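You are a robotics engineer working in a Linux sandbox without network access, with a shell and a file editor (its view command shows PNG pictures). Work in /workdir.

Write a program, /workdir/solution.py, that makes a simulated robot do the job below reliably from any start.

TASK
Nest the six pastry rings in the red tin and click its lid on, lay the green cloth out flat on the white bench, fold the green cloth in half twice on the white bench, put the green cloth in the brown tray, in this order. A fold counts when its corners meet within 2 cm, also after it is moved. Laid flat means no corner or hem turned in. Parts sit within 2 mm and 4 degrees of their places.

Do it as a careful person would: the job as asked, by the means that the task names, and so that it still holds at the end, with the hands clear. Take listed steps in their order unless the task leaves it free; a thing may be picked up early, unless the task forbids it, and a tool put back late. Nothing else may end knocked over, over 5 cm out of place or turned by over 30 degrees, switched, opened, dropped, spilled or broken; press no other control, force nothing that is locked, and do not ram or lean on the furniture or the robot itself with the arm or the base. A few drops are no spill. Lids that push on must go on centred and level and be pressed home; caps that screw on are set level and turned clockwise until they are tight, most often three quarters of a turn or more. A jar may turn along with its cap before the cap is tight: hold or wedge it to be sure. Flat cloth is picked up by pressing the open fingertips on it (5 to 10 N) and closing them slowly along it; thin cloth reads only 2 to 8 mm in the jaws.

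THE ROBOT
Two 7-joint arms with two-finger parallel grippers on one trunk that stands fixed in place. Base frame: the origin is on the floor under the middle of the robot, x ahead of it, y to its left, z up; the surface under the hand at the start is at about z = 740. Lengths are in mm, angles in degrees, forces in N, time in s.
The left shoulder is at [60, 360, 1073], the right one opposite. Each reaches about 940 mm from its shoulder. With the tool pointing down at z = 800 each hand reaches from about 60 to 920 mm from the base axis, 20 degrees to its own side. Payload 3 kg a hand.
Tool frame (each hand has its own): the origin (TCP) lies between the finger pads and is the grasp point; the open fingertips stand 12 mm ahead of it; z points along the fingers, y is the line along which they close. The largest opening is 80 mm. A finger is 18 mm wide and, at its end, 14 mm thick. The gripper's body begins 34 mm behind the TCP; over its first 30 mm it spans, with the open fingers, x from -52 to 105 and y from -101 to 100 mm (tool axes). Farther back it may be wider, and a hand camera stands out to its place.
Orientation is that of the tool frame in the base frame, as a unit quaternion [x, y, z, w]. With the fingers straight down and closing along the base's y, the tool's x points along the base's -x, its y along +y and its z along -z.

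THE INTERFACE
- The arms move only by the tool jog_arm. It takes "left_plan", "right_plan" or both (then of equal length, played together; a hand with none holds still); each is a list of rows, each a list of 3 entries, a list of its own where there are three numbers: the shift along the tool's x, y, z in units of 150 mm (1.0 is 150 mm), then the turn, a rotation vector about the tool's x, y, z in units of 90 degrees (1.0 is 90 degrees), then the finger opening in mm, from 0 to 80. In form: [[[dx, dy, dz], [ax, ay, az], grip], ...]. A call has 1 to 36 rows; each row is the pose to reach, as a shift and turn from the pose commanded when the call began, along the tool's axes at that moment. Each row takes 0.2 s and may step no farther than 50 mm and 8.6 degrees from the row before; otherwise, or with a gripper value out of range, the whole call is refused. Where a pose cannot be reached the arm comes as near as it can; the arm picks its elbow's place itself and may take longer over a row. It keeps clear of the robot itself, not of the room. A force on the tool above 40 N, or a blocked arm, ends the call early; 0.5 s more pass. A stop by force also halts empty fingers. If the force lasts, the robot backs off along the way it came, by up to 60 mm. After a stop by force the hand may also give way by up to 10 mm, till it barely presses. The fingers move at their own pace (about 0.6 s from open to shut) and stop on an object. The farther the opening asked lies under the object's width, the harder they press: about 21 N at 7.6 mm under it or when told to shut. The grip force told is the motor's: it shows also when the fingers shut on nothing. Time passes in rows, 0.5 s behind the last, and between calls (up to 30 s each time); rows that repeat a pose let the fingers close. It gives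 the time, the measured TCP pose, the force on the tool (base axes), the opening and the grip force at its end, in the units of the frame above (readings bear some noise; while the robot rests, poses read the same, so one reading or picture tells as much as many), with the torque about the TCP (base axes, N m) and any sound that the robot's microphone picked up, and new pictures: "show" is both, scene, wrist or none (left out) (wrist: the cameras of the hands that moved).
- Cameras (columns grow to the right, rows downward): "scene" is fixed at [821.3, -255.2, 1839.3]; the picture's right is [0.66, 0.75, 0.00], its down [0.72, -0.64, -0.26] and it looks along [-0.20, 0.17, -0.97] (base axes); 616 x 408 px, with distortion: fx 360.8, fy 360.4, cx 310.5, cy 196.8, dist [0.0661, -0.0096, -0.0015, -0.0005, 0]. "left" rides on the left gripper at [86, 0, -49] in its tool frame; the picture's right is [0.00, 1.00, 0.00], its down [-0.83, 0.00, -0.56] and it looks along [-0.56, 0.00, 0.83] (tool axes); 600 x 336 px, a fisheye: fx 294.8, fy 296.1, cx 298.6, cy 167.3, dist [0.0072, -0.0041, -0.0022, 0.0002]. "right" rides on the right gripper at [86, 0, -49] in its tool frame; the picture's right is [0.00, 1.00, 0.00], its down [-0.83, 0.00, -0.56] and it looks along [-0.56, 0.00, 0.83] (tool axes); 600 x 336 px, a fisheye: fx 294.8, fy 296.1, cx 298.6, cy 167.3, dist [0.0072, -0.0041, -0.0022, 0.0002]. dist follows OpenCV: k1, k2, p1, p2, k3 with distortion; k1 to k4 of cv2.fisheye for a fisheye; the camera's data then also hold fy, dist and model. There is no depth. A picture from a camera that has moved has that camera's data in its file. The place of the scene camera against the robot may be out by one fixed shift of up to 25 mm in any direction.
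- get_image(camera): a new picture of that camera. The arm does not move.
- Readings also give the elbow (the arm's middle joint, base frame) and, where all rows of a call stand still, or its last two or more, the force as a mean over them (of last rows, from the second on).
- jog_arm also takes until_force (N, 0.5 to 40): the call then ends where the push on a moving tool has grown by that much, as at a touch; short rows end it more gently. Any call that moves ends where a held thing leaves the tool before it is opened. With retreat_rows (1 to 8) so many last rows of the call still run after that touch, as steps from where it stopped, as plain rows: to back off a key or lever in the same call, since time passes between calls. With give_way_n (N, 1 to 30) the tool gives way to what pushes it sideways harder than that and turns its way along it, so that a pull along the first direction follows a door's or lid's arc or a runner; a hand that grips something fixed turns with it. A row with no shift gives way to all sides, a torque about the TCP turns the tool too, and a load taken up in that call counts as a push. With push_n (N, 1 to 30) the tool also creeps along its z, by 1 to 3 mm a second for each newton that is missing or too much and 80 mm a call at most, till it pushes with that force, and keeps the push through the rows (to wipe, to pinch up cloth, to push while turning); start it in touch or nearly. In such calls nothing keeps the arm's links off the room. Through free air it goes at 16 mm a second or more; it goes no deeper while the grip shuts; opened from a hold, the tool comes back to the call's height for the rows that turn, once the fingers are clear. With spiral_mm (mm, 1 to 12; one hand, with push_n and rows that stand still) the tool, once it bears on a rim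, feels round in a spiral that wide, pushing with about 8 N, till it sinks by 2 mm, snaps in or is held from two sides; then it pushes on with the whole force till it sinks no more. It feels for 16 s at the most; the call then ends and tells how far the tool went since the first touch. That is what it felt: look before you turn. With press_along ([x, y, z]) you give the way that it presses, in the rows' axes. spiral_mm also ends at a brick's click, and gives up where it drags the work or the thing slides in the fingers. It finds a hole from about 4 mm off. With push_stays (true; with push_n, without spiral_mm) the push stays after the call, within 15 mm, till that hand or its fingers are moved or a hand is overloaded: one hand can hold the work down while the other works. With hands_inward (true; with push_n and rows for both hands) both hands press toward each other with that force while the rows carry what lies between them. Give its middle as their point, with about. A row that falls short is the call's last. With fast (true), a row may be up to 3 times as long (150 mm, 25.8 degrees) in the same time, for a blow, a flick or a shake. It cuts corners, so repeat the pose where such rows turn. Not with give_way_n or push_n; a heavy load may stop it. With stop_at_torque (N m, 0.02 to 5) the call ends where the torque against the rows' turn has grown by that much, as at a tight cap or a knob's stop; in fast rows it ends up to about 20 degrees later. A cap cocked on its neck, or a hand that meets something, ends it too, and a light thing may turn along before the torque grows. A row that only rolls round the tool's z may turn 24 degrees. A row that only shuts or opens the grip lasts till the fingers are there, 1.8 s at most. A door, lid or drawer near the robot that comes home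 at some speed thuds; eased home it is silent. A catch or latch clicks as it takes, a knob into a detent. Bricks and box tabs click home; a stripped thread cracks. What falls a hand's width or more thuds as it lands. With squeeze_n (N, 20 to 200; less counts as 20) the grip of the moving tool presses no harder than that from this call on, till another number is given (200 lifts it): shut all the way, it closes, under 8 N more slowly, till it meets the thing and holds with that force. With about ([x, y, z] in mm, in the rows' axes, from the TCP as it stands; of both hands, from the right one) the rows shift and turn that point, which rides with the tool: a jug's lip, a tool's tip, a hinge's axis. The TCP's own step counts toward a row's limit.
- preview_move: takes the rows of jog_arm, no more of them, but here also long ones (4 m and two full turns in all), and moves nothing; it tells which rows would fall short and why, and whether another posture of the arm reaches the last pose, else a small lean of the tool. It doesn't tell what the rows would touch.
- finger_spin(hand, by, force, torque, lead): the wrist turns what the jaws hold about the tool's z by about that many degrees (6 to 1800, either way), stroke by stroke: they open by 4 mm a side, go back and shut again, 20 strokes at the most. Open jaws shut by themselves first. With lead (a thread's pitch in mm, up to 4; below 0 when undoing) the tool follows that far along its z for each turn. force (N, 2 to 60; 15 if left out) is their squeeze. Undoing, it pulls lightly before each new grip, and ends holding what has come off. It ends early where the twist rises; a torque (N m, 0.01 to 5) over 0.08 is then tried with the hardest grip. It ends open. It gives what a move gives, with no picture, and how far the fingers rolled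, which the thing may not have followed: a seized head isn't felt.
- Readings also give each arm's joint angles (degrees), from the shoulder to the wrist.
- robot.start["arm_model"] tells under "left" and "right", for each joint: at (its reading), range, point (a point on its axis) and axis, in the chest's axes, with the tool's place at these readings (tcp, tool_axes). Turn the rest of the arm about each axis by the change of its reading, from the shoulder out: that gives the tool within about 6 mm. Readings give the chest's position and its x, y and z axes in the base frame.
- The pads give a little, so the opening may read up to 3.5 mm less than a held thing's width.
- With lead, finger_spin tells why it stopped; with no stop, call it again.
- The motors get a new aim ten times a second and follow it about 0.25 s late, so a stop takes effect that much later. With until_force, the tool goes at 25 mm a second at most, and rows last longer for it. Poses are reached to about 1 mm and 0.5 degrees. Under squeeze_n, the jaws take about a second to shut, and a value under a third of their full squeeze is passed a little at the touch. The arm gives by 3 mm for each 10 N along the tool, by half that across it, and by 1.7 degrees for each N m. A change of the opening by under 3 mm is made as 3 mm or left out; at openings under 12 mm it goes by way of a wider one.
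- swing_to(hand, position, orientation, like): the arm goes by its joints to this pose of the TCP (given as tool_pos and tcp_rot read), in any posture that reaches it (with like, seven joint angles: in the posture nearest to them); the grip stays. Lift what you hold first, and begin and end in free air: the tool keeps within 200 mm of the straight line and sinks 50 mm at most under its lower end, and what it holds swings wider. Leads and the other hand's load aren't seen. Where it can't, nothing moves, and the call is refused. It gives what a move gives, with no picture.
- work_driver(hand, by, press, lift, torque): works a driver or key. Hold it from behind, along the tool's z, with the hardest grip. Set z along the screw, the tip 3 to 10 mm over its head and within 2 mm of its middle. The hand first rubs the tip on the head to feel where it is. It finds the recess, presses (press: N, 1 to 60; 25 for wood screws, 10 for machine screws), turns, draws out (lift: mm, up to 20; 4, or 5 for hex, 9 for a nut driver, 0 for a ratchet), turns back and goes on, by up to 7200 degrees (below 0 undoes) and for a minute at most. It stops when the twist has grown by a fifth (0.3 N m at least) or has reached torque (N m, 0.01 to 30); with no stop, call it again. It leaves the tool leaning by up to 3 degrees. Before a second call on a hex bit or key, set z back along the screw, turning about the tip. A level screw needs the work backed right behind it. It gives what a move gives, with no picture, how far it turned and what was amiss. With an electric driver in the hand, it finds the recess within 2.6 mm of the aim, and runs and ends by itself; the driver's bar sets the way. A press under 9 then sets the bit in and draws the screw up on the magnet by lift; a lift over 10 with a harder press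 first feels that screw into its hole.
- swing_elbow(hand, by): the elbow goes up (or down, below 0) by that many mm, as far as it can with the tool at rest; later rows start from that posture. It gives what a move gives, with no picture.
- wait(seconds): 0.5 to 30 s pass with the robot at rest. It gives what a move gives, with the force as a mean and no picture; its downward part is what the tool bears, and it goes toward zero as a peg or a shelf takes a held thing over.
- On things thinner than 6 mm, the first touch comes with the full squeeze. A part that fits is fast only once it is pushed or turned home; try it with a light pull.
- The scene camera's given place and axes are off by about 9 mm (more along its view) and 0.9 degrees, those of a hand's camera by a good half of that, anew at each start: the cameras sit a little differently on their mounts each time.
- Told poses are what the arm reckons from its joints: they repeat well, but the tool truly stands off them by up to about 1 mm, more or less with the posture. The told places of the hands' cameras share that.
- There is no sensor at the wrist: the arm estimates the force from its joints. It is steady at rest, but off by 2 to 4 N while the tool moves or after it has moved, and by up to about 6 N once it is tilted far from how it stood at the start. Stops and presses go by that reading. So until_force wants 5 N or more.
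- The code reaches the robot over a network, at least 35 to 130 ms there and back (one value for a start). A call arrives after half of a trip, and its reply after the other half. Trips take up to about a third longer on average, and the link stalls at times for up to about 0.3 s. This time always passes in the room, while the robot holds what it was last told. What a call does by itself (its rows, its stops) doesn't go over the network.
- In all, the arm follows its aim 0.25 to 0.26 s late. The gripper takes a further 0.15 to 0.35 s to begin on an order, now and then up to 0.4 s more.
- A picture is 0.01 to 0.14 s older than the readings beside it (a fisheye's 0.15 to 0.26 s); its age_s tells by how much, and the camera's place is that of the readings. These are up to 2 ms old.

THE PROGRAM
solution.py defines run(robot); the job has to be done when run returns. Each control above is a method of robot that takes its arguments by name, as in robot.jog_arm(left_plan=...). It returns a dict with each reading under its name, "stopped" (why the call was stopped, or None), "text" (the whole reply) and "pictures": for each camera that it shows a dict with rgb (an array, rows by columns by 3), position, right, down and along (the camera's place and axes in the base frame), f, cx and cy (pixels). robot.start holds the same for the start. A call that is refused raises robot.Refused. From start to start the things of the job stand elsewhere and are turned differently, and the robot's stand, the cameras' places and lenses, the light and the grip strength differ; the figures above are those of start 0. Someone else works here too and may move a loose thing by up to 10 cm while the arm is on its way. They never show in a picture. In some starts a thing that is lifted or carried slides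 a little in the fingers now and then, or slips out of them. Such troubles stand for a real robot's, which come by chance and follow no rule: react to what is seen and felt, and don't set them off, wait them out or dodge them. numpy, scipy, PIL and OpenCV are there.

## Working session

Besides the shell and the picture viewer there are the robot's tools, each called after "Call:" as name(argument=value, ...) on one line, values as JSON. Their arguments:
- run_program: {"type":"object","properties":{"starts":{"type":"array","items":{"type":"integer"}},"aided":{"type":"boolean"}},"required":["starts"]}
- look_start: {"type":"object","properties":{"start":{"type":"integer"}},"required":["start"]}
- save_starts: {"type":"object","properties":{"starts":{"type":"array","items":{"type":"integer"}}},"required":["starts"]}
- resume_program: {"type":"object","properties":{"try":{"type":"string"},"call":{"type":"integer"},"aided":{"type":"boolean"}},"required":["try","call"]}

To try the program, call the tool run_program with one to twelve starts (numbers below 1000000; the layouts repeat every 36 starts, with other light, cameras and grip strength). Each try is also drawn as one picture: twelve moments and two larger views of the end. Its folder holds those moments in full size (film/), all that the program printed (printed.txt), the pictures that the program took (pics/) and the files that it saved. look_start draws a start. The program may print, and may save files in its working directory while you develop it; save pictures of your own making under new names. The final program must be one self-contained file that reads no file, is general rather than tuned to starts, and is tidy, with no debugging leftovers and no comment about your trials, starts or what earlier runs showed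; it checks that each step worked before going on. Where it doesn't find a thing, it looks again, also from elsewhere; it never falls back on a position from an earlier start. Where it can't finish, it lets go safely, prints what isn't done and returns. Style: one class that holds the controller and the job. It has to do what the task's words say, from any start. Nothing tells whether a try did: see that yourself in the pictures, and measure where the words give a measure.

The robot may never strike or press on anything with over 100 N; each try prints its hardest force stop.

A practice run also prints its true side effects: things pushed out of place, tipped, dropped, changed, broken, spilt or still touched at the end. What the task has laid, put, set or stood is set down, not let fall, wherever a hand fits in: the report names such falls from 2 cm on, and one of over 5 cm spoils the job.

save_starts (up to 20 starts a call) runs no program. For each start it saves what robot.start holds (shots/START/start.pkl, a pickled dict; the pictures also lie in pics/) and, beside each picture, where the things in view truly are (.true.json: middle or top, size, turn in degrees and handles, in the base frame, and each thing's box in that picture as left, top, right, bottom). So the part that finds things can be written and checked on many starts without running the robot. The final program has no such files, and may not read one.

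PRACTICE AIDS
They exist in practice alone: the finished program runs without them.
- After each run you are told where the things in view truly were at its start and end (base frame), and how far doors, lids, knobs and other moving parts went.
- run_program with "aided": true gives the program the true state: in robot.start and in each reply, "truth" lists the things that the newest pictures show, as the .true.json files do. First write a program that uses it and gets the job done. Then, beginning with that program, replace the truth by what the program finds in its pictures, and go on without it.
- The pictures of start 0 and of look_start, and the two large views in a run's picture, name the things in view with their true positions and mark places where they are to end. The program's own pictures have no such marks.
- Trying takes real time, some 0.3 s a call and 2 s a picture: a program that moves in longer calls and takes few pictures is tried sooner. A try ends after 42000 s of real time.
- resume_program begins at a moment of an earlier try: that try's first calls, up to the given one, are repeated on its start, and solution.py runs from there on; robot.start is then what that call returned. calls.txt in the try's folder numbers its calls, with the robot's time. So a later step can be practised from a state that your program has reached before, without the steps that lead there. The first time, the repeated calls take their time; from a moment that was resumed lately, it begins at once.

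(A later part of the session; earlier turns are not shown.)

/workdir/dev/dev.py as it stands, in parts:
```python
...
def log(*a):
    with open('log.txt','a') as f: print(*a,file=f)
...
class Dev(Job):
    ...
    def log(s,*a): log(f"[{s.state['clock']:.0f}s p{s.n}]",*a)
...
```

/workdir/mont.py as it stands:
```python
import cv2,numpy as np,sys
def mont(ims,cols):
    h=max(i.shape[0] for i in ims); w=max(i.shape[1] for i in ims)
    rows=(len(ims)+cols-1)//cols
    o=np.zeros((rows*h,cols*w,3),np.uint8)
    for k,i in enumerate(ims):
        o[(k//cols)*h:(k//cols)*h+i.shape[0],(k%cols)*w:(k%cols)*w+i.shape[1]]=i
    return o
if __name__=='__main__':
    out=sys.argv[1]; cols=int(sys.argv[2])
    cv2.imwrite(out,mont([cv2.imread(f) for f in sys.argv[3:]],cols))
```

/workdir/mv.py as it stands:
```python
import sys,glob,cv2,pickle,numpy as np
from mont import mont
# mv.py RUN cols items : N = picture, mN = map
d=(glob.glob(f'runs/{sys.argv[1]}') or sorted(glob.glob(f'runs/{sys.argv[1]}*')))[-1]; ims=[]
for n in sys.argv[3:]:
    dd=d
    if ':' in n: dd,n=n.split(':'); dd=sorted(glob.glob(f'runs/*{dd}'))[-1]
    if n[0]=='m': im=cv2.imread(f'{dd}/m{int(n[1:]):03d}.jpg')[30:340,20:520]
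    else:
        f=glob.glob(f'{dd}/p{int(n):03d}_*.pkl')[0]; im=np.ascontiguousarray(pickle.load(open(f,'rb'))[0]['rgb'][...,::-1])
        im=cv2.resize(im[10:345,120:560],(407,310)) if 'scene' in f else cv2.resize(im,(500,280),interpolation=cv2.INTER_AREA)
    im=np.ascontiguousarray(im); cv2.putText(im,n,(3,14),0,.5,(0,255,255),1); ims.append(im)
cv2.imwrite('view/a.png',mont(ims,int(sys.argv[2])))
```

View /workdir/view/a.png

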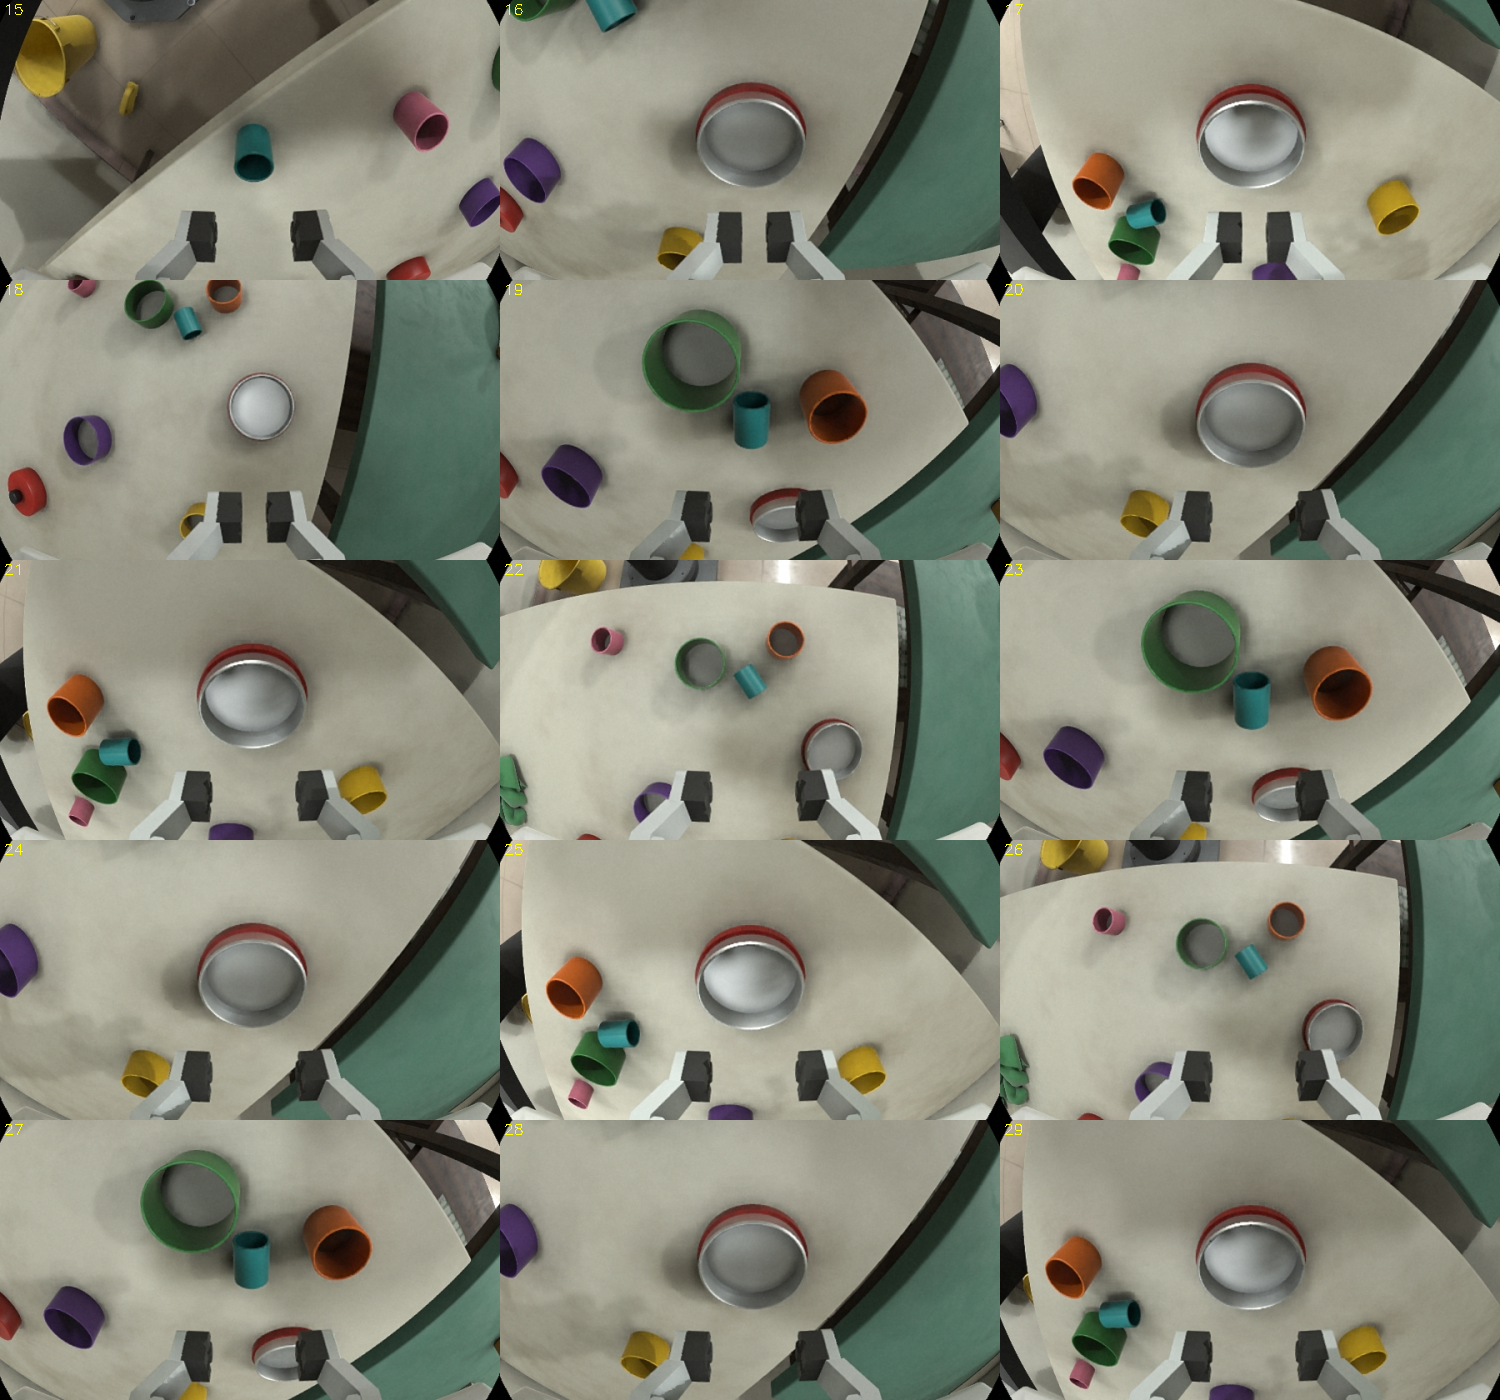

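```bash
cd /workdir; awk '$2>236 && $2<262' runs/100_start11/calls.txt | tr '\n' ';'; echo; head -8 runs/100_start11/log.txt | cut -c1-200; python3 sl.py 100_start11 | cut -c1-330; python3 sl.py 100_start29 | cut -c1-330;  python3 sl.py 100_start32 | cut -c1-330; python3 mv.py 100_start11 3 36 37 38 39 40 41
```

```text
155 237.0 s jog_arm;156 238.0 s jog_arm;157 239.5 s jog_arm;158 239.6 s get_image;159 243.3 s jog_arm;160 243.5 s get_image;161 246.8 s jog_arm;162 248.5 s jog_arm;163 250.3 s jog_arm;164 251.3 s jog_arm;165 252.3 s jog_arm;166 253.4 s jog_arm;167 254.4 s jog_arm;168 255.6 s jog_arm;169 256.7 s jog_arm;170 258.1 s jog_arm;171 258.3 s get_image;
[254s p38]   ! stopped in row 1 (left hand): the force on the tool passed its limit at 40 N (the readings are from after the stop); the commanded pose is now the measured one
[287s p42]   ! heard: snap
[296s p43] find_tray mid [ 569.1 -412.9] ax -1 L [317.  314.1] B [247.9 245.7] rough 5 blunt 9 true [570.0, -410.0, 755.0]
[317s p44] slide_tin [730.4 516.7 740. ]
[317s p44] make_room work [600.   16.4] near 373 left 596
[317s p44] MOUNT [[0.94, 1.68, -12.62, 0.02, 0.4, -0.64, 0.1], [3.9, 2.98, 0.12, -0.26, 0.86, -0.02, 0.21]]
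[324s p45] cloth_outline area 38 (547,-11 a101 b4) (585,-139 a55 b12) (814,-98 a95 b2) (753,15 a91 b2) (710,47 a90 b3) (657,70 a129 b2) (608,60 a136 b3) (560,45 a92 b6)
      mid [677.3 -47.8] ax -66 L [211.6 208.6] B [234.9 150. ] rough 44 blunt 31
== runs/100_start11
!40 N !heard: snap 
324 p45 a38 none g4.1 tr g2.6 tl g2.9 S565 
441 p48 a97 [687 135] [ 456 -264] way 1 flaw 42  g0.0 g2.9 g3.4 S396 
522 p54 a149 [468 298] [ 476 -191] way -1 flaw 16  g2.4 g2.4 S430 
597 p58 a167 [766 239] [422 264. ] way -1 flaw 20 SHORT  g3.1 g2.4 !R <stretch HELD> <lay_by_edge HELD> 
646 p61 a34 none g8.4 tl tl g2.9 tr g6.7 S563 
798 p65 a77 [678 189] [ 411. -166] way 1 flaw 54  g2.4 g2.4 S432 
913 p73 a170 [792 264] [ 815. -217] way 1 flaw 15 OVER g2.6 g0.0 g9.6 S430 
993 p76 a146 [481 260] [ 463 -225] way -1 flaw 15  g2.9 g0.0 g3.1 S411 
1068 p79 a141 [723 261] [ 697. -214] way 1 flaw 16  g2.4 g2.2 S430 
1141 p83 a171 [443 238] [ 443 -240] way -1 flaw 13 OVER g2.6 g0.0 g2.6 S409 !R 
1213 p89 a136 [731 248] [469 277] way -1 flaw 15 SHORT  !R <lay_by_edge MISS> !R 
1247 p94 a136 [470 279] [ 447 -203] way -1 flaw 31  g2.6 g2.4 S430 !R 
1316 p100 a166 [742 247] [420 264. ] way -1 flaw 13 SHORT  !R <lay_by_edge MISS> !R 
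MARK flat own [[754,-237,741],[420,-208,741],[418,269,752],[759,243,753]] nn 342 all 607 open 0.95 top 753 !R <fold_first the hands did not get to the cloth> !R 
1363 p109 a166 [760 244. ] [ 754 -239] way 1 flaw 12  g2.9 g9.4 S432 !R 
1429 p115 a165 [450. 284] [ 468. -208] way -1 flaw 8  <lay_by_edge the cloth has been moved> 
1449 p119 a168 [450 283] [ 441 -205. ] way -1 flaw 13  g2.6 g2.2 S431 
1508 p123 a168 [767 239] [421 263] way -1 flaw 11 SHORT  g2.6 g2.4 !R <stretch HELD> <lay_by_edge HELD>
== runs/100_start29
!heard: snap 
306 p47 a34 none !left the g21.4 tl tl g3.1 tr g2.4 S565 !40 N 
450 p51 a93 [685 178] [ 448 -195] way 1 flaw 44  g0.0 g2.0 g6.1 S378 
538 p57 a141 [482 324. ] [ 510 -154] way -1 flaw 10  g2.4 g2.4 S430 
659 p62 a169 [410 307] [ 411 -179. ] way -1 flaw 12 OVER g2.4 g2.0 S433 
721 p66 a146 [ 425 -164] [ 733 -176. ] way -1 flaw 18 SHORT  g2.4 g2.4 !R <lay_by_edge HELD> !R 
770 p69 a144 [730 279] [ 717 -205] way 1 flaw 15  g3.1 g2.7 S432 
839 p73 a146 [810 296] [ 778 -180] way 1 flaw 11 OVER g3.1 g4.1 S431 
904 p76 a131 [ 481 -176] [ 764 -152] way -1 flaw 17 SHORT  !R g2.4 !R <lay_by_edge MISS> !R <trail HELD> <lay_by_diagonal HELD> !R 
960 p79 a54 none !R <take_anywhere MISS> !R 
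973 p80 a48 none g2.0 tr tr g3.4 tl g2.4 S535 
1110 p84 a91 [452 418] [664 46] way 1 flaw 28  g2.4 g3.4 S380 
1186 p90 a138 [ 454 -161] [ 799 -153. ] way -1 flaw 8 SHORT  g2.4 g1.7 !R <stretch HELD> <lay_by_edge HELD> !R 
1244 p93 a33 none g7.8 tr tr g1.7 tl S531 
1376 p97 a93 [450 410] [654 63] way 1 flaw 16  g2.4 g6.1 S381 
1494 p104 a158 [763 289. ] [ 777. -165] way 1 flaw 28 OVER g2.4 g2.0 S407
== runs/100_start32
!heard: snap 
320 p52 a44 none g6.7 tr g6.3 tl g2.3 S380 tr g2.3 S446 tl g6.7 S425 tr g7.2 S512 
570 p58 a92 [420 259] [ 656 -112] way 1 flaw 31  g2.5 g5.8 S390 
628 p64 a153 [467 254] [ 441 -199] way -1 flaw 20  g2.5 g2.3 S393 
682 p68 a159 [436 237] [ 407 -226. ] way -1 flaw 21  g2.3 g5.9 S396 
755 p72 a158 [740 222] [ 749 -245] way 1 flaw 16  g2.5 g7.0 S407 
870 p77 a152 [690 298] [ 756 -154] way 1 flaw 18 OVER g2.7 g3.8 S383 
926 p80 a139 [748 261] [ 732 -228. ] way 1 flaw 18  g2.5 g2.0 S431 
986 p84 a161 [786 240] [451 232] way -1 flaw 11 SHORT  g2.5 g6.7 !R <stretch HELD> <lay_by_edge HELD> 
1042 p87 a34 none g4.1 tr tr g7.6 tl g2.2 S541 !41 N 
1178 p91 a93 [699 136] [ 437 -255] way 1 flaw 26  g2.7 g2.5 S410 
1282 p99 a164 [778 240] [ 781 -240] way 1 flaw 15 OVER g2.5 g2.0 S431 
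1347 p102 a142 [474 238] [ 474 -243] way -1 flaw 21  g5.6 g3.4 S431 
1418 p105 a133 [677 222. ] [ 678 -244] way 1 flaw 34  g2.7 g4.9 S409
```

View /workdir/view/a.png

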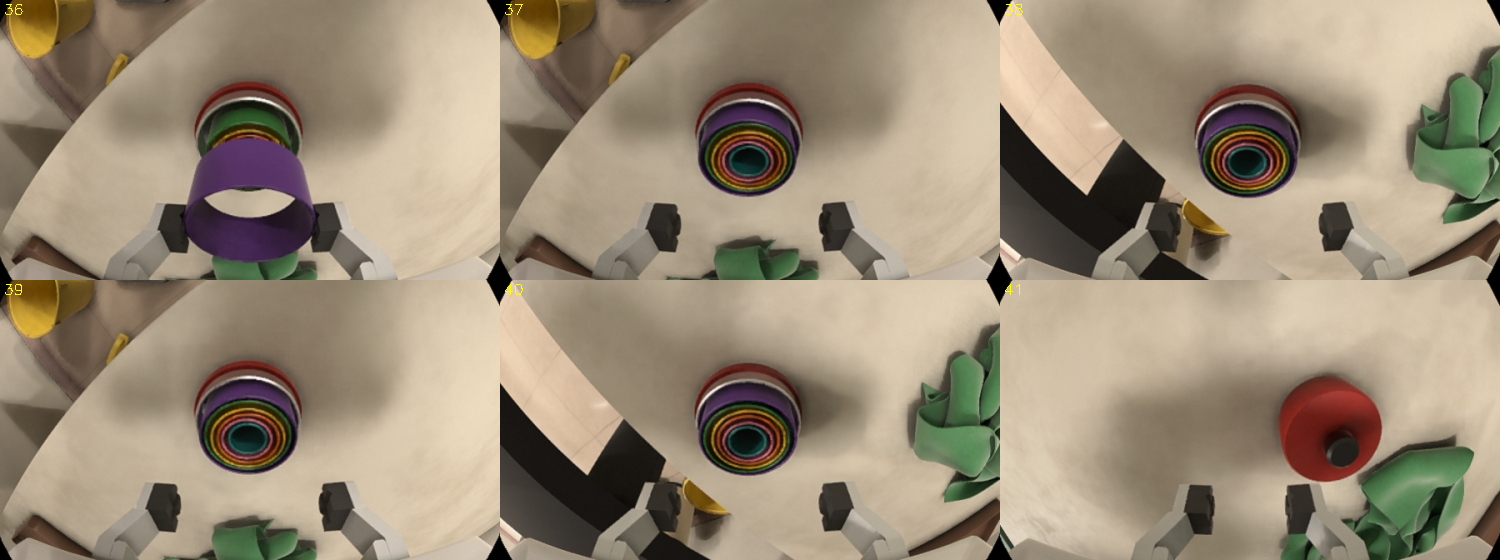

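```bash
cd /workdir; grep -H "MARK fold\|  ends\|  ironed\|MARK stowed" runs/100_start{10,15,27}/log.txt | sed 's#runs/##; s#/log.txt##' | cut -c1-210; grep -H "MARK fold" runs/0[6-9]*/log.txt | sed 's#runs/##; s#/log.txt##' | cut -c1-190 | tail -40
```

```text
100_start10:[624s p81] MARK fold1 [798. 196.] T-L [-18.   5.   3.] own2 [440. 210.] T-L [ 5. -6. 17.] own3 nn 19
100_start10:[644s p85]   ends [799.6 197.4] [784.7 -35.5] gaps 63.9 63.9 [[5,-6,18],[340,-9,4],[358,-14,1],[0,0,1]] at [440. 210.] nn 19 all 358 top 18
100_start10:[658s p87]   ends [452.1 212.1] [438.7 -34.3] gaps 4.1 3.4 [[5,-7,19],[104,0,41],[124,-10,20],[0,0,1]] at [450. 209.] nn 31 all 126 top 65
100_start10:[660s p89]   ends [452.8 213.3] [439.4 -33.1] gaps 4.1 3.2 [[5,-7,19],[81,6,27],[103,-4,8],[0,0,1]] at [450. 209.] nn 31 all 103 top 51
100_start10:[693s p90]   ironed [[1,-7,17],[11,5,22],[18,0,24],[0,0,1]] at [452. 214.] nn 17 all 29 top 24
100_start10:[712s p91]   ironed [[-2,-4,13],[5,6,14],[13,4,16],[0,0,1]] at [457. 214.] nn 13 all 20 top 16
100_start10:[712s p92] MARK fold2 [[-2,-4,13],[5,6,14],[13,4,16],[0,0,1]] at [457. 214.] nn 13 all 20 top 16
100_start10:[788s p104] MARK stowed [[-3,-3,19],[3,2,20],[12,-1,21],[0,0,5]] at [ 662. -120.] nn 15 all 20 top 21
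100_start15:[616s p69] MARK fold1 [727. 227.] T-L [13. -5.  1.] own1 [388. 200.] T-L [ 4.  1. 12.] own3 nn 14
100_start15:[636s p73]   ends [739. 223.] [764.3  -9.8] gaps 64.0 64.0 [[4,1,13],[339,27,6],[352,22,7],[0,0,1]] at [388. 200.] nn 14 all 353 top 17
100_start15:[650s p75]   ends [371.4 182.2] [385.9 -53.5] gaps 3.9 3.1 [[4,1,13],[132,20,25],[147,8,9],[0,0,1]] at [379. 193.] nn 25 all 147 top 64
100_start15:[653s p77]   ends [374.1 186.3] [388.5 -49.4] gaps 3.9 3.1 [[4,0,13],[85,-1,10],[107,-13,13],[0,0,1]] at [379. 198.] nn 25 all 108 top 50
100_start15:[672s p78]   ironed [[-1,-1,6],[-17,-9,5],[-7,-16,7],[0,0,1]] at [384. 204.] nn 12 all 20 top 17
100_start15:[686s p79]   ironed [[-2,-1,6],[-18,-8,3],[-12,-14,6],[0,0,1]] at [390. 205.] nn 9 all 20 top 15
100_start15:[686s p80] MARK fold2 [[-2,-1,6],[-18,-8,3],[-12,-14,6],[0,0,1]] at [390. 205.] nn 9 all 20 top 15
100_start15:[820s p96] MARK stowed [[-3,-1,9],[-16,-10,8],[0,-17,11],[0,0,5]] at [ 567. -142.] nn 16 all 19 top 36
100_start27:[1317s p98] MARK fold1 [743. 214.] T-L [-8. -5.  5.] own0 [393. 180.] T-L [11.  4. 10.] own1 nn 15
100_start27:[1341s p102]   ends [745.1 211.7] [769.9 -30.2] gaps 63.6 64.0 [[0,0,6],[-350,-34,7],[-339,-30,17],[-8,-5,11]] at [743. 214.] nn 15 all 352 top 17
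100_start27:[1356s p104]   ends [395.5 178.3] [412.8 -63.7] gaps 4.0 3.3 [[131,13,27],[0,0,6],[8,3,16],[118,9,32]] at [396. 181.] nn 14 all 133 top 66
100_start27:[1358s p106]   ends [396.3 178.5] [413.7 -63.4] gaps 4.0 3.3 [[102,8,13],[0,0,6],[7,3,16],[89,3,17]] at [396. 181.] nn 14 all 103 top 51
100_start27:[1381s p107]   ironed [[6,2,8],[18,9,4],[19,10,8],[0,0,2]] at [382. 174.] nn 9 all 22 top 18
100_start27:[1399s p108]   ironed [[5,2,7],[18,8,4],[19,9,7],[0,0,3]] at [386. 176.] nn 7 all 21 top 18
100_start27:[1399s p109] MARK fold2 [[5,2,7],[18,8,4],[19,9,7],[0,0,3]] at [386. 176.] nn 7 all 21 top 18
060_start27:[838s p16] MARK fold2 (v,u,z) [[0,0,743],[189,-122,753],[112,96,752],[95,104,741]] nn 225 all 245
064_start27:[762s p14] MARK fold1 (v,u,z) [[0,0,743],[18,-354,741],[34,-341,749],[11,-4,754]] nn 23 all 355
066_start27:[833s p23] MARK fold2 (v,u,z) [[0,0,741],[28,-8,747],[25,-4,753],[10,4,741]] nn 11 all 30
070_start27:[835s p31] MARK fold2 (v,u,z) [[0,0,741],[70,16,743],[57,11,745],[15,16,741]] nn 22 all 72
071_start27:[767s p31] MARK fold1 (v,u,z) [[0,0,741],[17,-345,741],[40,-339,743],[34,10,743]] nn 35 all 355
071_start27:[830s p59] MARK fold2 (v,u,z) [[0,0,744],[63,18,743],[50,-2,745],[34,-12,741]] nn 36 all 66
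076_start36:[897s p95] MARK fold1 [[0,0,756],[-19,337,742],[-30,334,741],[-10,-20,738]] nn 29 all 357 top 762
076_start36:[970s p118] MARK fold2 [[0,0,755],[-47,-42,746],[-51,-20,748],[-14,-15,743]] nn 24 all 64 top 770
091_start27:[847s p14] MARK fold2 [[18,4,14],[0,0,1],[0,-3,3],[1,7,5]] at [425. 201.] nn 19 all 23 top 17
```

```bash
cd /workdir; grep -n -A14 "MARK flat" runs/100_start0/log.txt | cut -c1-330 | head -90
```

```text
64:[546s p58] MARK flat own [[466,246,743],[819,247,741],[823,-243,741],[476,-236,743]] nn 353 all 605 open 0.98 top 752
65-   corner p59 left [814.2 246.1] moved [-2.7  2.4] true-seen [4.8 0.9] z741 a101
66-   corner p60 right [468.1 246.1] moved [ 2.9 -2.5] true-seen [-2.1 -0.1] z743 a101
67-[563s p60] touch left z 754.1 Fz 2 right z 754.1 Fz 2
68-[567s p60] pinch left [ 791.2  221.9  753.7 -134.8    0.     0. ] Fz 7 gap 2.5 right [493.7 222.7 753.6 -45.   -0.2   0.4] Fz 8 gap 2.5
69-[571s p60]   ! right hand out of reach, approached as far as the arm can: row 12 (row 12: the arm would meet the other arm; short by 15.0 mm and 2.0 degrees)
70-[571s p60] fold_first FAILED the hands were held up
71-[572s p60]   ! right hand out of reach, approached as far as the arm can: row 1 (row 1: the arm would meet the other arm; short by 4.0 mm and 2.0 degrees)
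72-[574s p60] put_down 
73-[575s p60]   ! left hand out of reach, approached as far as the arm can: row 2 (row 2: the arm would meet the other arm; short by 18.0 mm and 7.0 degrees)
74-[578s p61] cloth_outline area 27 (444,228 a113 b3) (754,147 a100 b3) (793,191 a114 b0) (794,244 a93 b1) (558,258 a137 b4) (457,269 a99 b1)
75-      mid [615.2 213.2] ax -6 L [301.3 337.9] B [104.8  77.3] rough 19 blunt 19
76-      own [[461,271,741],[773,215,764],[798,188,742],[472,257,741]] nn 43 all 347 open 0.16 top 798
77-[578s p61] choose_edge none
78-[592s p61] touch left z 758.6 Fz 3
--
165:[1021s p83] MARK flat own [[845,270,746],[491,254,743],[512,-236,745],[862,-213,755]] nn 354 all 606 open 0.98 top 755
166-   corner p84 left [841.9 266.2] moved [3.6 0.4] true-seen [3.1 3.8] z746 a96
167-   corner p85 right [492.3 253.8] moved [ 1.1 -0.9] true-seen [-1.3  0.2] z743 a92
168-[1038s p85] touch left z 754.5 Fz 2 right z 753.9 Fz 3
169-[1048s p85] pinch left [ 819.1  240.5  754.1 -133.3   -0.5    0.2] Fz 7 gap 2.9 right [518.5 231.6 754.1 -43.2  -0.1  -0.1] Fz 7 gap 0.0
170-[1052s p85] fold_first FAILED a pinch missed the cloth
171-[1054s p85] put_down 
172-[1057s p85]   ! stopped in row 8 (left hand): the force on the tool passed its limit at 57 N (the readings are from after the stop) (hand on the other arm); the commanded pose is now the measured one
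173-[1060s p86] cloth_outline area 163 (505,-215 a89 b5) (856,-207 a88 b4) (835,265 a74 b4) (507,269 a82 b3)
174-      mid [675.7  27.9] ax -89 L [483.6 472.6] B [351.2 327.5] rough 10 blunt 4
175-      own [[844,272,761],[507,268,745],[507,-221,745],[858,-205,754]] nn 351 all 597 open 0.94 top 761
176-[1068s p87] cloth_outline area 163 (504,-221 a88 b5) (857,-209 a84 b2) (835,264 a77 b3) (507,269 a84 b2)
177-      mid [675.8  25.7] ax -89 L [489.2 472.7] B [353.4 327.3] rough 9 blunt 5
178-      own [[844,272,761],[507,268,745],[507,-221,745],[858,-205,754]] nn 351 all 597 open 0.94 top 761
179-[1068s p87] choose_edge [507.4 268.5] [ 504.  -220.7] way -1.0 flaw 12  
--
191:[1126s p91] MARK flat own [[828,276,746],[477,268,749],[467,-214,742],[821,-214,753]] nn 354 all 609 open 0.98 top 753
192-   corner p92 left [826.9 272.9] moved [2.4 0.7] true-seen [1.1 3.1] z746 a93
193-   corner p93 right [478.3 266.6] moved [ 0.5 -6.3] true-seen [-1.3  1.4] z749 a96
194-[1141s p93] touch left z 753.9 Fz 2 right z 754.3 Fz 2
195-[1145s p93] pinch left [ 804.2  247.9  753.4 -134.     0.1    0. ] Fz 7 gap 2.5 right [503.  244.3 753.8 -43.9  -0.2   0.3] Fz 8 gap 0.0
196-[1149s p93] fold_first FAILED a pinch missed the cloth
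197-[1151s p93] put_down 
198-[1155s p93]   ! stopped in row 9 (left hand): the force on the tool passed its limit at 61 N (the readings are from after the stop) (hand on the other arm); the commanded pose is now the measured one
199-[1158s p94] cloth_outline area 163 (466,-205 a88 b4) (818,-206 a93 b5) (818,272 a74 b1) (490,284 a83 b4)
200-      mid [648.   36.2] ax 89 L [477.8 489.7] B [327.9 351.3] rough 12 blunt 4
201-      own [[826,279,759],[491,284,744],[469,-206,742],[824,-202,753]] nn 355 all 602 open 0.95 top 760
202-[1164s p95] cloth_outline area 164 (471,-202 a88 b5) (829,-209 a71 b4) (822,274 a66 b3) (490,282 a85 b4)
203-      mid [652.3  33.5] ax 89 L [472.6 483.9] B [329.2 358.3] rough 13 blunt 4
204-      own [[826,279,759],[491,284,744],[469,-206,742],[824,-202,753]] nn 355 all 602 open 0.95 top 760
205-[1164s p95] choose_edge [490.1 281.8] [ 471.1 -201.7] way -1.0 flaw 12  
--
231:[1289s p103] MARK flat own [[845,272,747],[490,261,745],[505,-230,743],[857,-212,747]] nn 355 all 606 open 0.98 top 751
232-   corner p104 left [841.9 268.8] moved [3.  1.2] true-seen [3.1 3.2] z747 a95
233-   corner p105 right [490.  260.1] moved [-0.3 -3. ] true-seen [0.  0.9] z745 a90
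234-[1304s p105] touch left z 754.1 Fz 1 right z 754.2 Fz 3
235-[1310s p105] pinch left [ 819.   243.8  753.5 -133.5    0.     0.3] Fz 7 gap 2.9 right [515.2 237.5 753.9 -43.8  -0.1   0. ] Fz 6 gap 0.0
236-[1314s p105] fold_first FAILED a pinch missed the cloth
237-[1316s p105] put_down 
238-[1319s p105]   ! stopped in row 9 (left hand): the force on the tool passed its limit at 49 N (the readings are from after the stop) (hand on the other arm); the commanded pose is now the measured one
239-[1322s p106] cloth_outline area 163 (496,-214 a89 b4) (844,-199 a106 b2) (834,270 a78 b0) (508,277 a83 b2)
240-      mid [670.3  33.5] ax 90 L [490.8 468.2] B [347.6 325.9] rough 11 blunt 4
241-      own [[844,277,759],[508,276,744],[499,-213,743],[850,-204,748]] nn 351 all 599 open 0.94 top 759
242-[1331s p107] cloth_outline area 163 (497,-214 a89 b4) (845,-206 a92 b3) (837,271 a68 b2) (508,276 a85 b2)
243-      mid [669.9  29.8] ax -90 L [490.6 468.2] B [348.  322.3] rough 13 blunt 4
244-      own [[844,277,759],[508,276,744],[499,-213,743],[850,-204,748]] nn 351 all 599 open 0.94 top 759
245-[1331s p107] choose_edge [508.1 276.5] [ 496.7 -214. ] way -1.0 flaw 9  
--
257:[1386s p111] MARK flat own [[823,277,746],[473,263,748],[472,-219,741],[823,-212,747]] nn 351 all 608 open 0.97 top 753
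258-   corner p112 left [822.8 275.9] moved [5.4 3.1] true-seen [0.2 1.1] z746 a87
259-   corner p113 right [473.5 259.2] moved [-0.2 -7.7] true-seen [-0.5  3.8] z748 a101
260-[1401s p113] touch left z 753.9 Fz 2 right z 754.0 Fz 0
261-[1405s p113] pinch left [ 800.3  250.2  753.6 -132.5    0.2    0.2] Fz 8 gap 2.9 right [499.1 236.8 753.7 -42.5  -0.1   0.7] Fz 8 gap 0.0
262-[1413s p113] fold_first FAILED a pinch missed the cloth
263-[1416s p113] put_down 
264-[1419s p113]   ! stopped in row 9 (left hand): the force on the tool passed its limit at 55 N (the readings are from after the stop) (hand on the other arm); the commanded pose is now the measured one
265-[1422s p114] cloth_outline area 162 (469,-212 a87 b5) (815,-205 a100 b5) (811,270 a76 b2) (488,281 a85 b2)
266-      mid [645.9  33.5] ax 89 L [475.9 492.8] B [324. 346.] rough 10 blunt 5
267-      own [[823,278,760],[488,280,744],[473,-211,741],[826,-203,748]] nn 353 all 602 open 0.94 top 760
268-[1432s p115] cloth_outline area 162 (475,-209 a87 b5) (821,-206 a89 b4) (817,273 a61 b4) (487,281 a84 b3)
269-      mid [648.4  32.3] ax 90 L [491.  468.5] B [346.  323.5] rough 15 blunt 3
270-      own [[823,278,760],[488,280,744],[473,-211,741],[826,-203,748]] nn 353 all 602 open 0.94 top 760
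271-[1432s p115] choose_edge [487.3 281.4] [ 475.  -209.4] way -1.0 flaw 12  
```

```bash
cd /workdir; python3 - <<'E'
import re,glob
for d in sorted(glob.glob('runs/100_*')+glob.glob('runs/076_*')+glob.glob('runs/073_*')):
    out=[]
    for l in open(d+'/log.txt'):
        m=re.match(r'\[(\d+)s p(\d+)\] (.*)',l)
        if not m: continue
        b=m[3]
        if b.startswith('cloth_outline area'): last=b.split()[2]
        elif b.startswith('choose_edge'):
            if 'none' in b: out.append(f'| a{last} D')
            else: out.append(f"| a{last} "+('s' if 'SHORT' in b else 'N' if 'way -1' in b else 'F')+('o' if 'OVER' in b else ''))
        elif b.startswith('stretch') and 'FAILED' not in b: out.append(b.split()[1])
        elif b.startswith('open_corner'): out.append('i')
        elif b.startswith('MARK flat'): out.append(f'| a{last} FLAT@{m[1]}')
    print(d[5:],' '.join(out)[:330])
E
```

```text
073_start1 
073_start10 | a39 D 599 | a100 F 435 | a167 N 436 | a171 FLAT@514 | a92 N 490 | a79 F 418 | a160 F 421 | a165 F 431 | a167 F 431 552 | a92 D | a92 F 403 | a157 F 409 | a157 F 419 | a154 F 433 | a159 F 456 474 538 | a45 D
073_start13 | a36 D 504 | a41 D 444 509 600 | a90 F | a32 D 591 | a80 D 570 | a85 F | a84 F 436 | a143 N | a140 F 425 | a151 N 438 589 | a94 F 441 | a149 N 441 | a154 F 446 | a165 F 446
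073_start15 | a42 D 502 511 524 | a33 D 571 | a83 F | a85 F 407 | a136 F 397 | a140 F 417 | a142 F 427 446 | a38 D 445 | a33 D 591 | a82 D 512 527 567
073_start3 | a51 D 579 | a93 D 588 | a71 D 571 | a83 D 530 531 536 | a32 D | a33 D | a33 D 440 601 | a95 F 421 | a160 N 439 | a168 N 437 | a168 FLAT@1316 | a93 D 589 | a91 F 412
073_start34 | a38 D 599 | a97 F 428 | a159 N | a50 D 585 | a78 D 597 | a85 D 597 | a91 D | a93 D 379 454 516 | a38 D 516 | a38 D 592 | a92 D 586
076_start36 | a43 D 559 | a76 F 430 | a56 D 560 | a79 F 325 | a158 N 432 | a166 FLAT@832
076_start37 | a38 D 561 | a81 F 403 | a163 N 432 | a156 N 431 | a141 F 354 | a137 F 361 | a141 N 338 | a145 N 319 | a131 F 399
076_start39 | a50 D 431 543 | a72 F 397 | a152 N 365 | a153 N 380 | a151 F 358 | a152 F 373 | a151 N 386 | a149 N 413
076_start43 | a39 D 560 | a85 F 329 | a60 D 560 | a80 F 341 | a127 N 315 | a138 N 336 | a129 F 335 | a136 F 352
076_start44 | a43 D 464 559 | a85 F 367 | a139 N 342 | a146 N 357 | a141 F 355 | a143 F 350 | a140 N 336 | a149 F 346
076_start45 | a37 D 527 | a82 F 404 | a167 N 432 | a165 N 432 | a168 F 430 | a172 FLAT@976
076_start46 | a39 D 559 | a87 F 393 | a157 F 432 | a164 N 432 | a166 N 406 | a150 F 374 | a144 F 378 | a144 N 351
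076_start49 | a35 D 559 | a76 F 349 | a137 N 382 | a155 N 431 | a165 F 378 | a158 N 412 | a160 N 432 | a163 F 377 | a163 F 545
076_start51 | a43 D 489 | a76 F 431 | a105 F 432 | a118 N 366 | a160 N 429 | a168 F 431 | a143 N 432 | a154 N 408
076_start65 
076_start68 | a44 D 558 | a82 F 431 | a159 N 432 | a168 FLAT@555 | a86 D 542 | a81 F 412 | a104 F 407 | a139 N 294 | a136 N 284 | a131 F 321
076_start70 | a38 D 457 444 444 507 | a66 D | a51 D 560 | a86 D 480 | a66 F 431
100_start0 | a44 D 565 | a94 F 432 | a168 N 431 | a170 FLAT@546 | a27 D 452 496 | a100 F 394 | a140 N 334 | a148 N 332 | a149 F 432 | a169 FLAT@1021 | a163 N 432 | a169 FLAT@1126 | a164 N 394 | a160 F 431 | a169 FLAT@1289 | a163 N 432 | a166 FLAT@1386 | a162 N 432 | a166 F 431
100_start10 | a40 D 564 | a99 F 412 | a167 FLAT@573
100_start11 | a38 D 565 | a97 F 396 | a149 N 430 | a167 s | a34 D 563 | a77 F 432 i | a170 Fo 430 | a146 N 411 | a141 F 430 | a171 No 409 | a136 s | a136 N 430 | a166 s | a167 FLAT@1342 | a166 F 432 | a165 N | a168 N 431 | a168 s
100_start13 | a35 D 494 | a88 F 395 i | a151 Fo 432 | a143 s | a58 D | a78 D | a85 D | a88 D | a91 D | a91 D | a91 D | a91 D | a91 D | a91 D | a91 D | a91 D | a91 D | a91 D | a99 D | a100 D | a100 D | a100 D | a100 D | a101 D | a100 D | a100 D | a101 D | a101 D | a100 D | a101 D | a101 D | a101 D | a101 D | a101 D | a101 D | a101 D | a101 D
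100_start15 | a42 D 565 | a97 F 434 | a165 N 431 | a167 FLAT@558
100_start27 | a39 D | a39 D 564 | a84 F 432 i | a171 Fo 432 | a148 N 412 | a174 FLAT@731 | a168 N 432 | a174 F 433 | a170 s | a36 D 545 | a97 F 431 | a166 N 432 | a170 FLAT@1253
100_start29 | a34 D 565 | a93 F 378 | a141 N 430 i | a169 No 433 | a146 s | a144 F 432 | a146 Fo 431 | a131 s | a54 D | a48 D 535 | a91 F 380 | a138 s | a33 D 531 | a93 F 381 i | a158 Fo 407
100_start3 
100_start32 | a44 D 380 446 425 512 | a92 F 390 | a153 N 393 | a159 N 396 | a158 F 407 i | a152 Fo 383 | a139 F 431 | a161 s | a34 D 541 | a93 F 410 i | a164 Fo 431 | a142 N 431 | a133 F 409 i
100_start7 | a39 D 564 | a99 F 413 | a165 N 431 | a165 s | a30 D 564 | a68 F 402 i i | a152 Fo 398 | a139 s | a27 D | a25 D | a26 D | a24 D | a24 D | a24 D | a24 D | a24 D | a24 D | a24 D | a24 D | a24 D | a24 D | a24 D | a24 D | a24 D | a24 D | a24 D | a24 D | a24 D | a24 D | a24 D | a24 D | a24 D | a24 D | a24 D | a24 D | a24 D | a24 D |
100_start8 | a43 D 511 | a48 D 565 | a52 D 469 472 | a49 D 564 | a98 F 371 i i | a158 N 406 i | a163 No 412 | a135 F 398 | a138 No 397 | a130 N 402 i i | a150 No 397 | a125 s
100_start9 | a39 D 443 407 496 | a105 F 432 | a157 N 433 i | a170 s | a48 D 565 | a97 F 412 | a157 s | a31 D | a31 D | a31 D | a31 D | a31 D | a31 D | a31 D | a31 D | a31 D | a31 D | a31 D | a31 D | a31 D | a31 D | a31 D | a31 D | a31 D | a31 D | a31 D | a31 D | a31 D | a31 D | a31 D | a31 D | a31 D | a31 D | a31 D | a31 D | a31 D | a31 D 
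```

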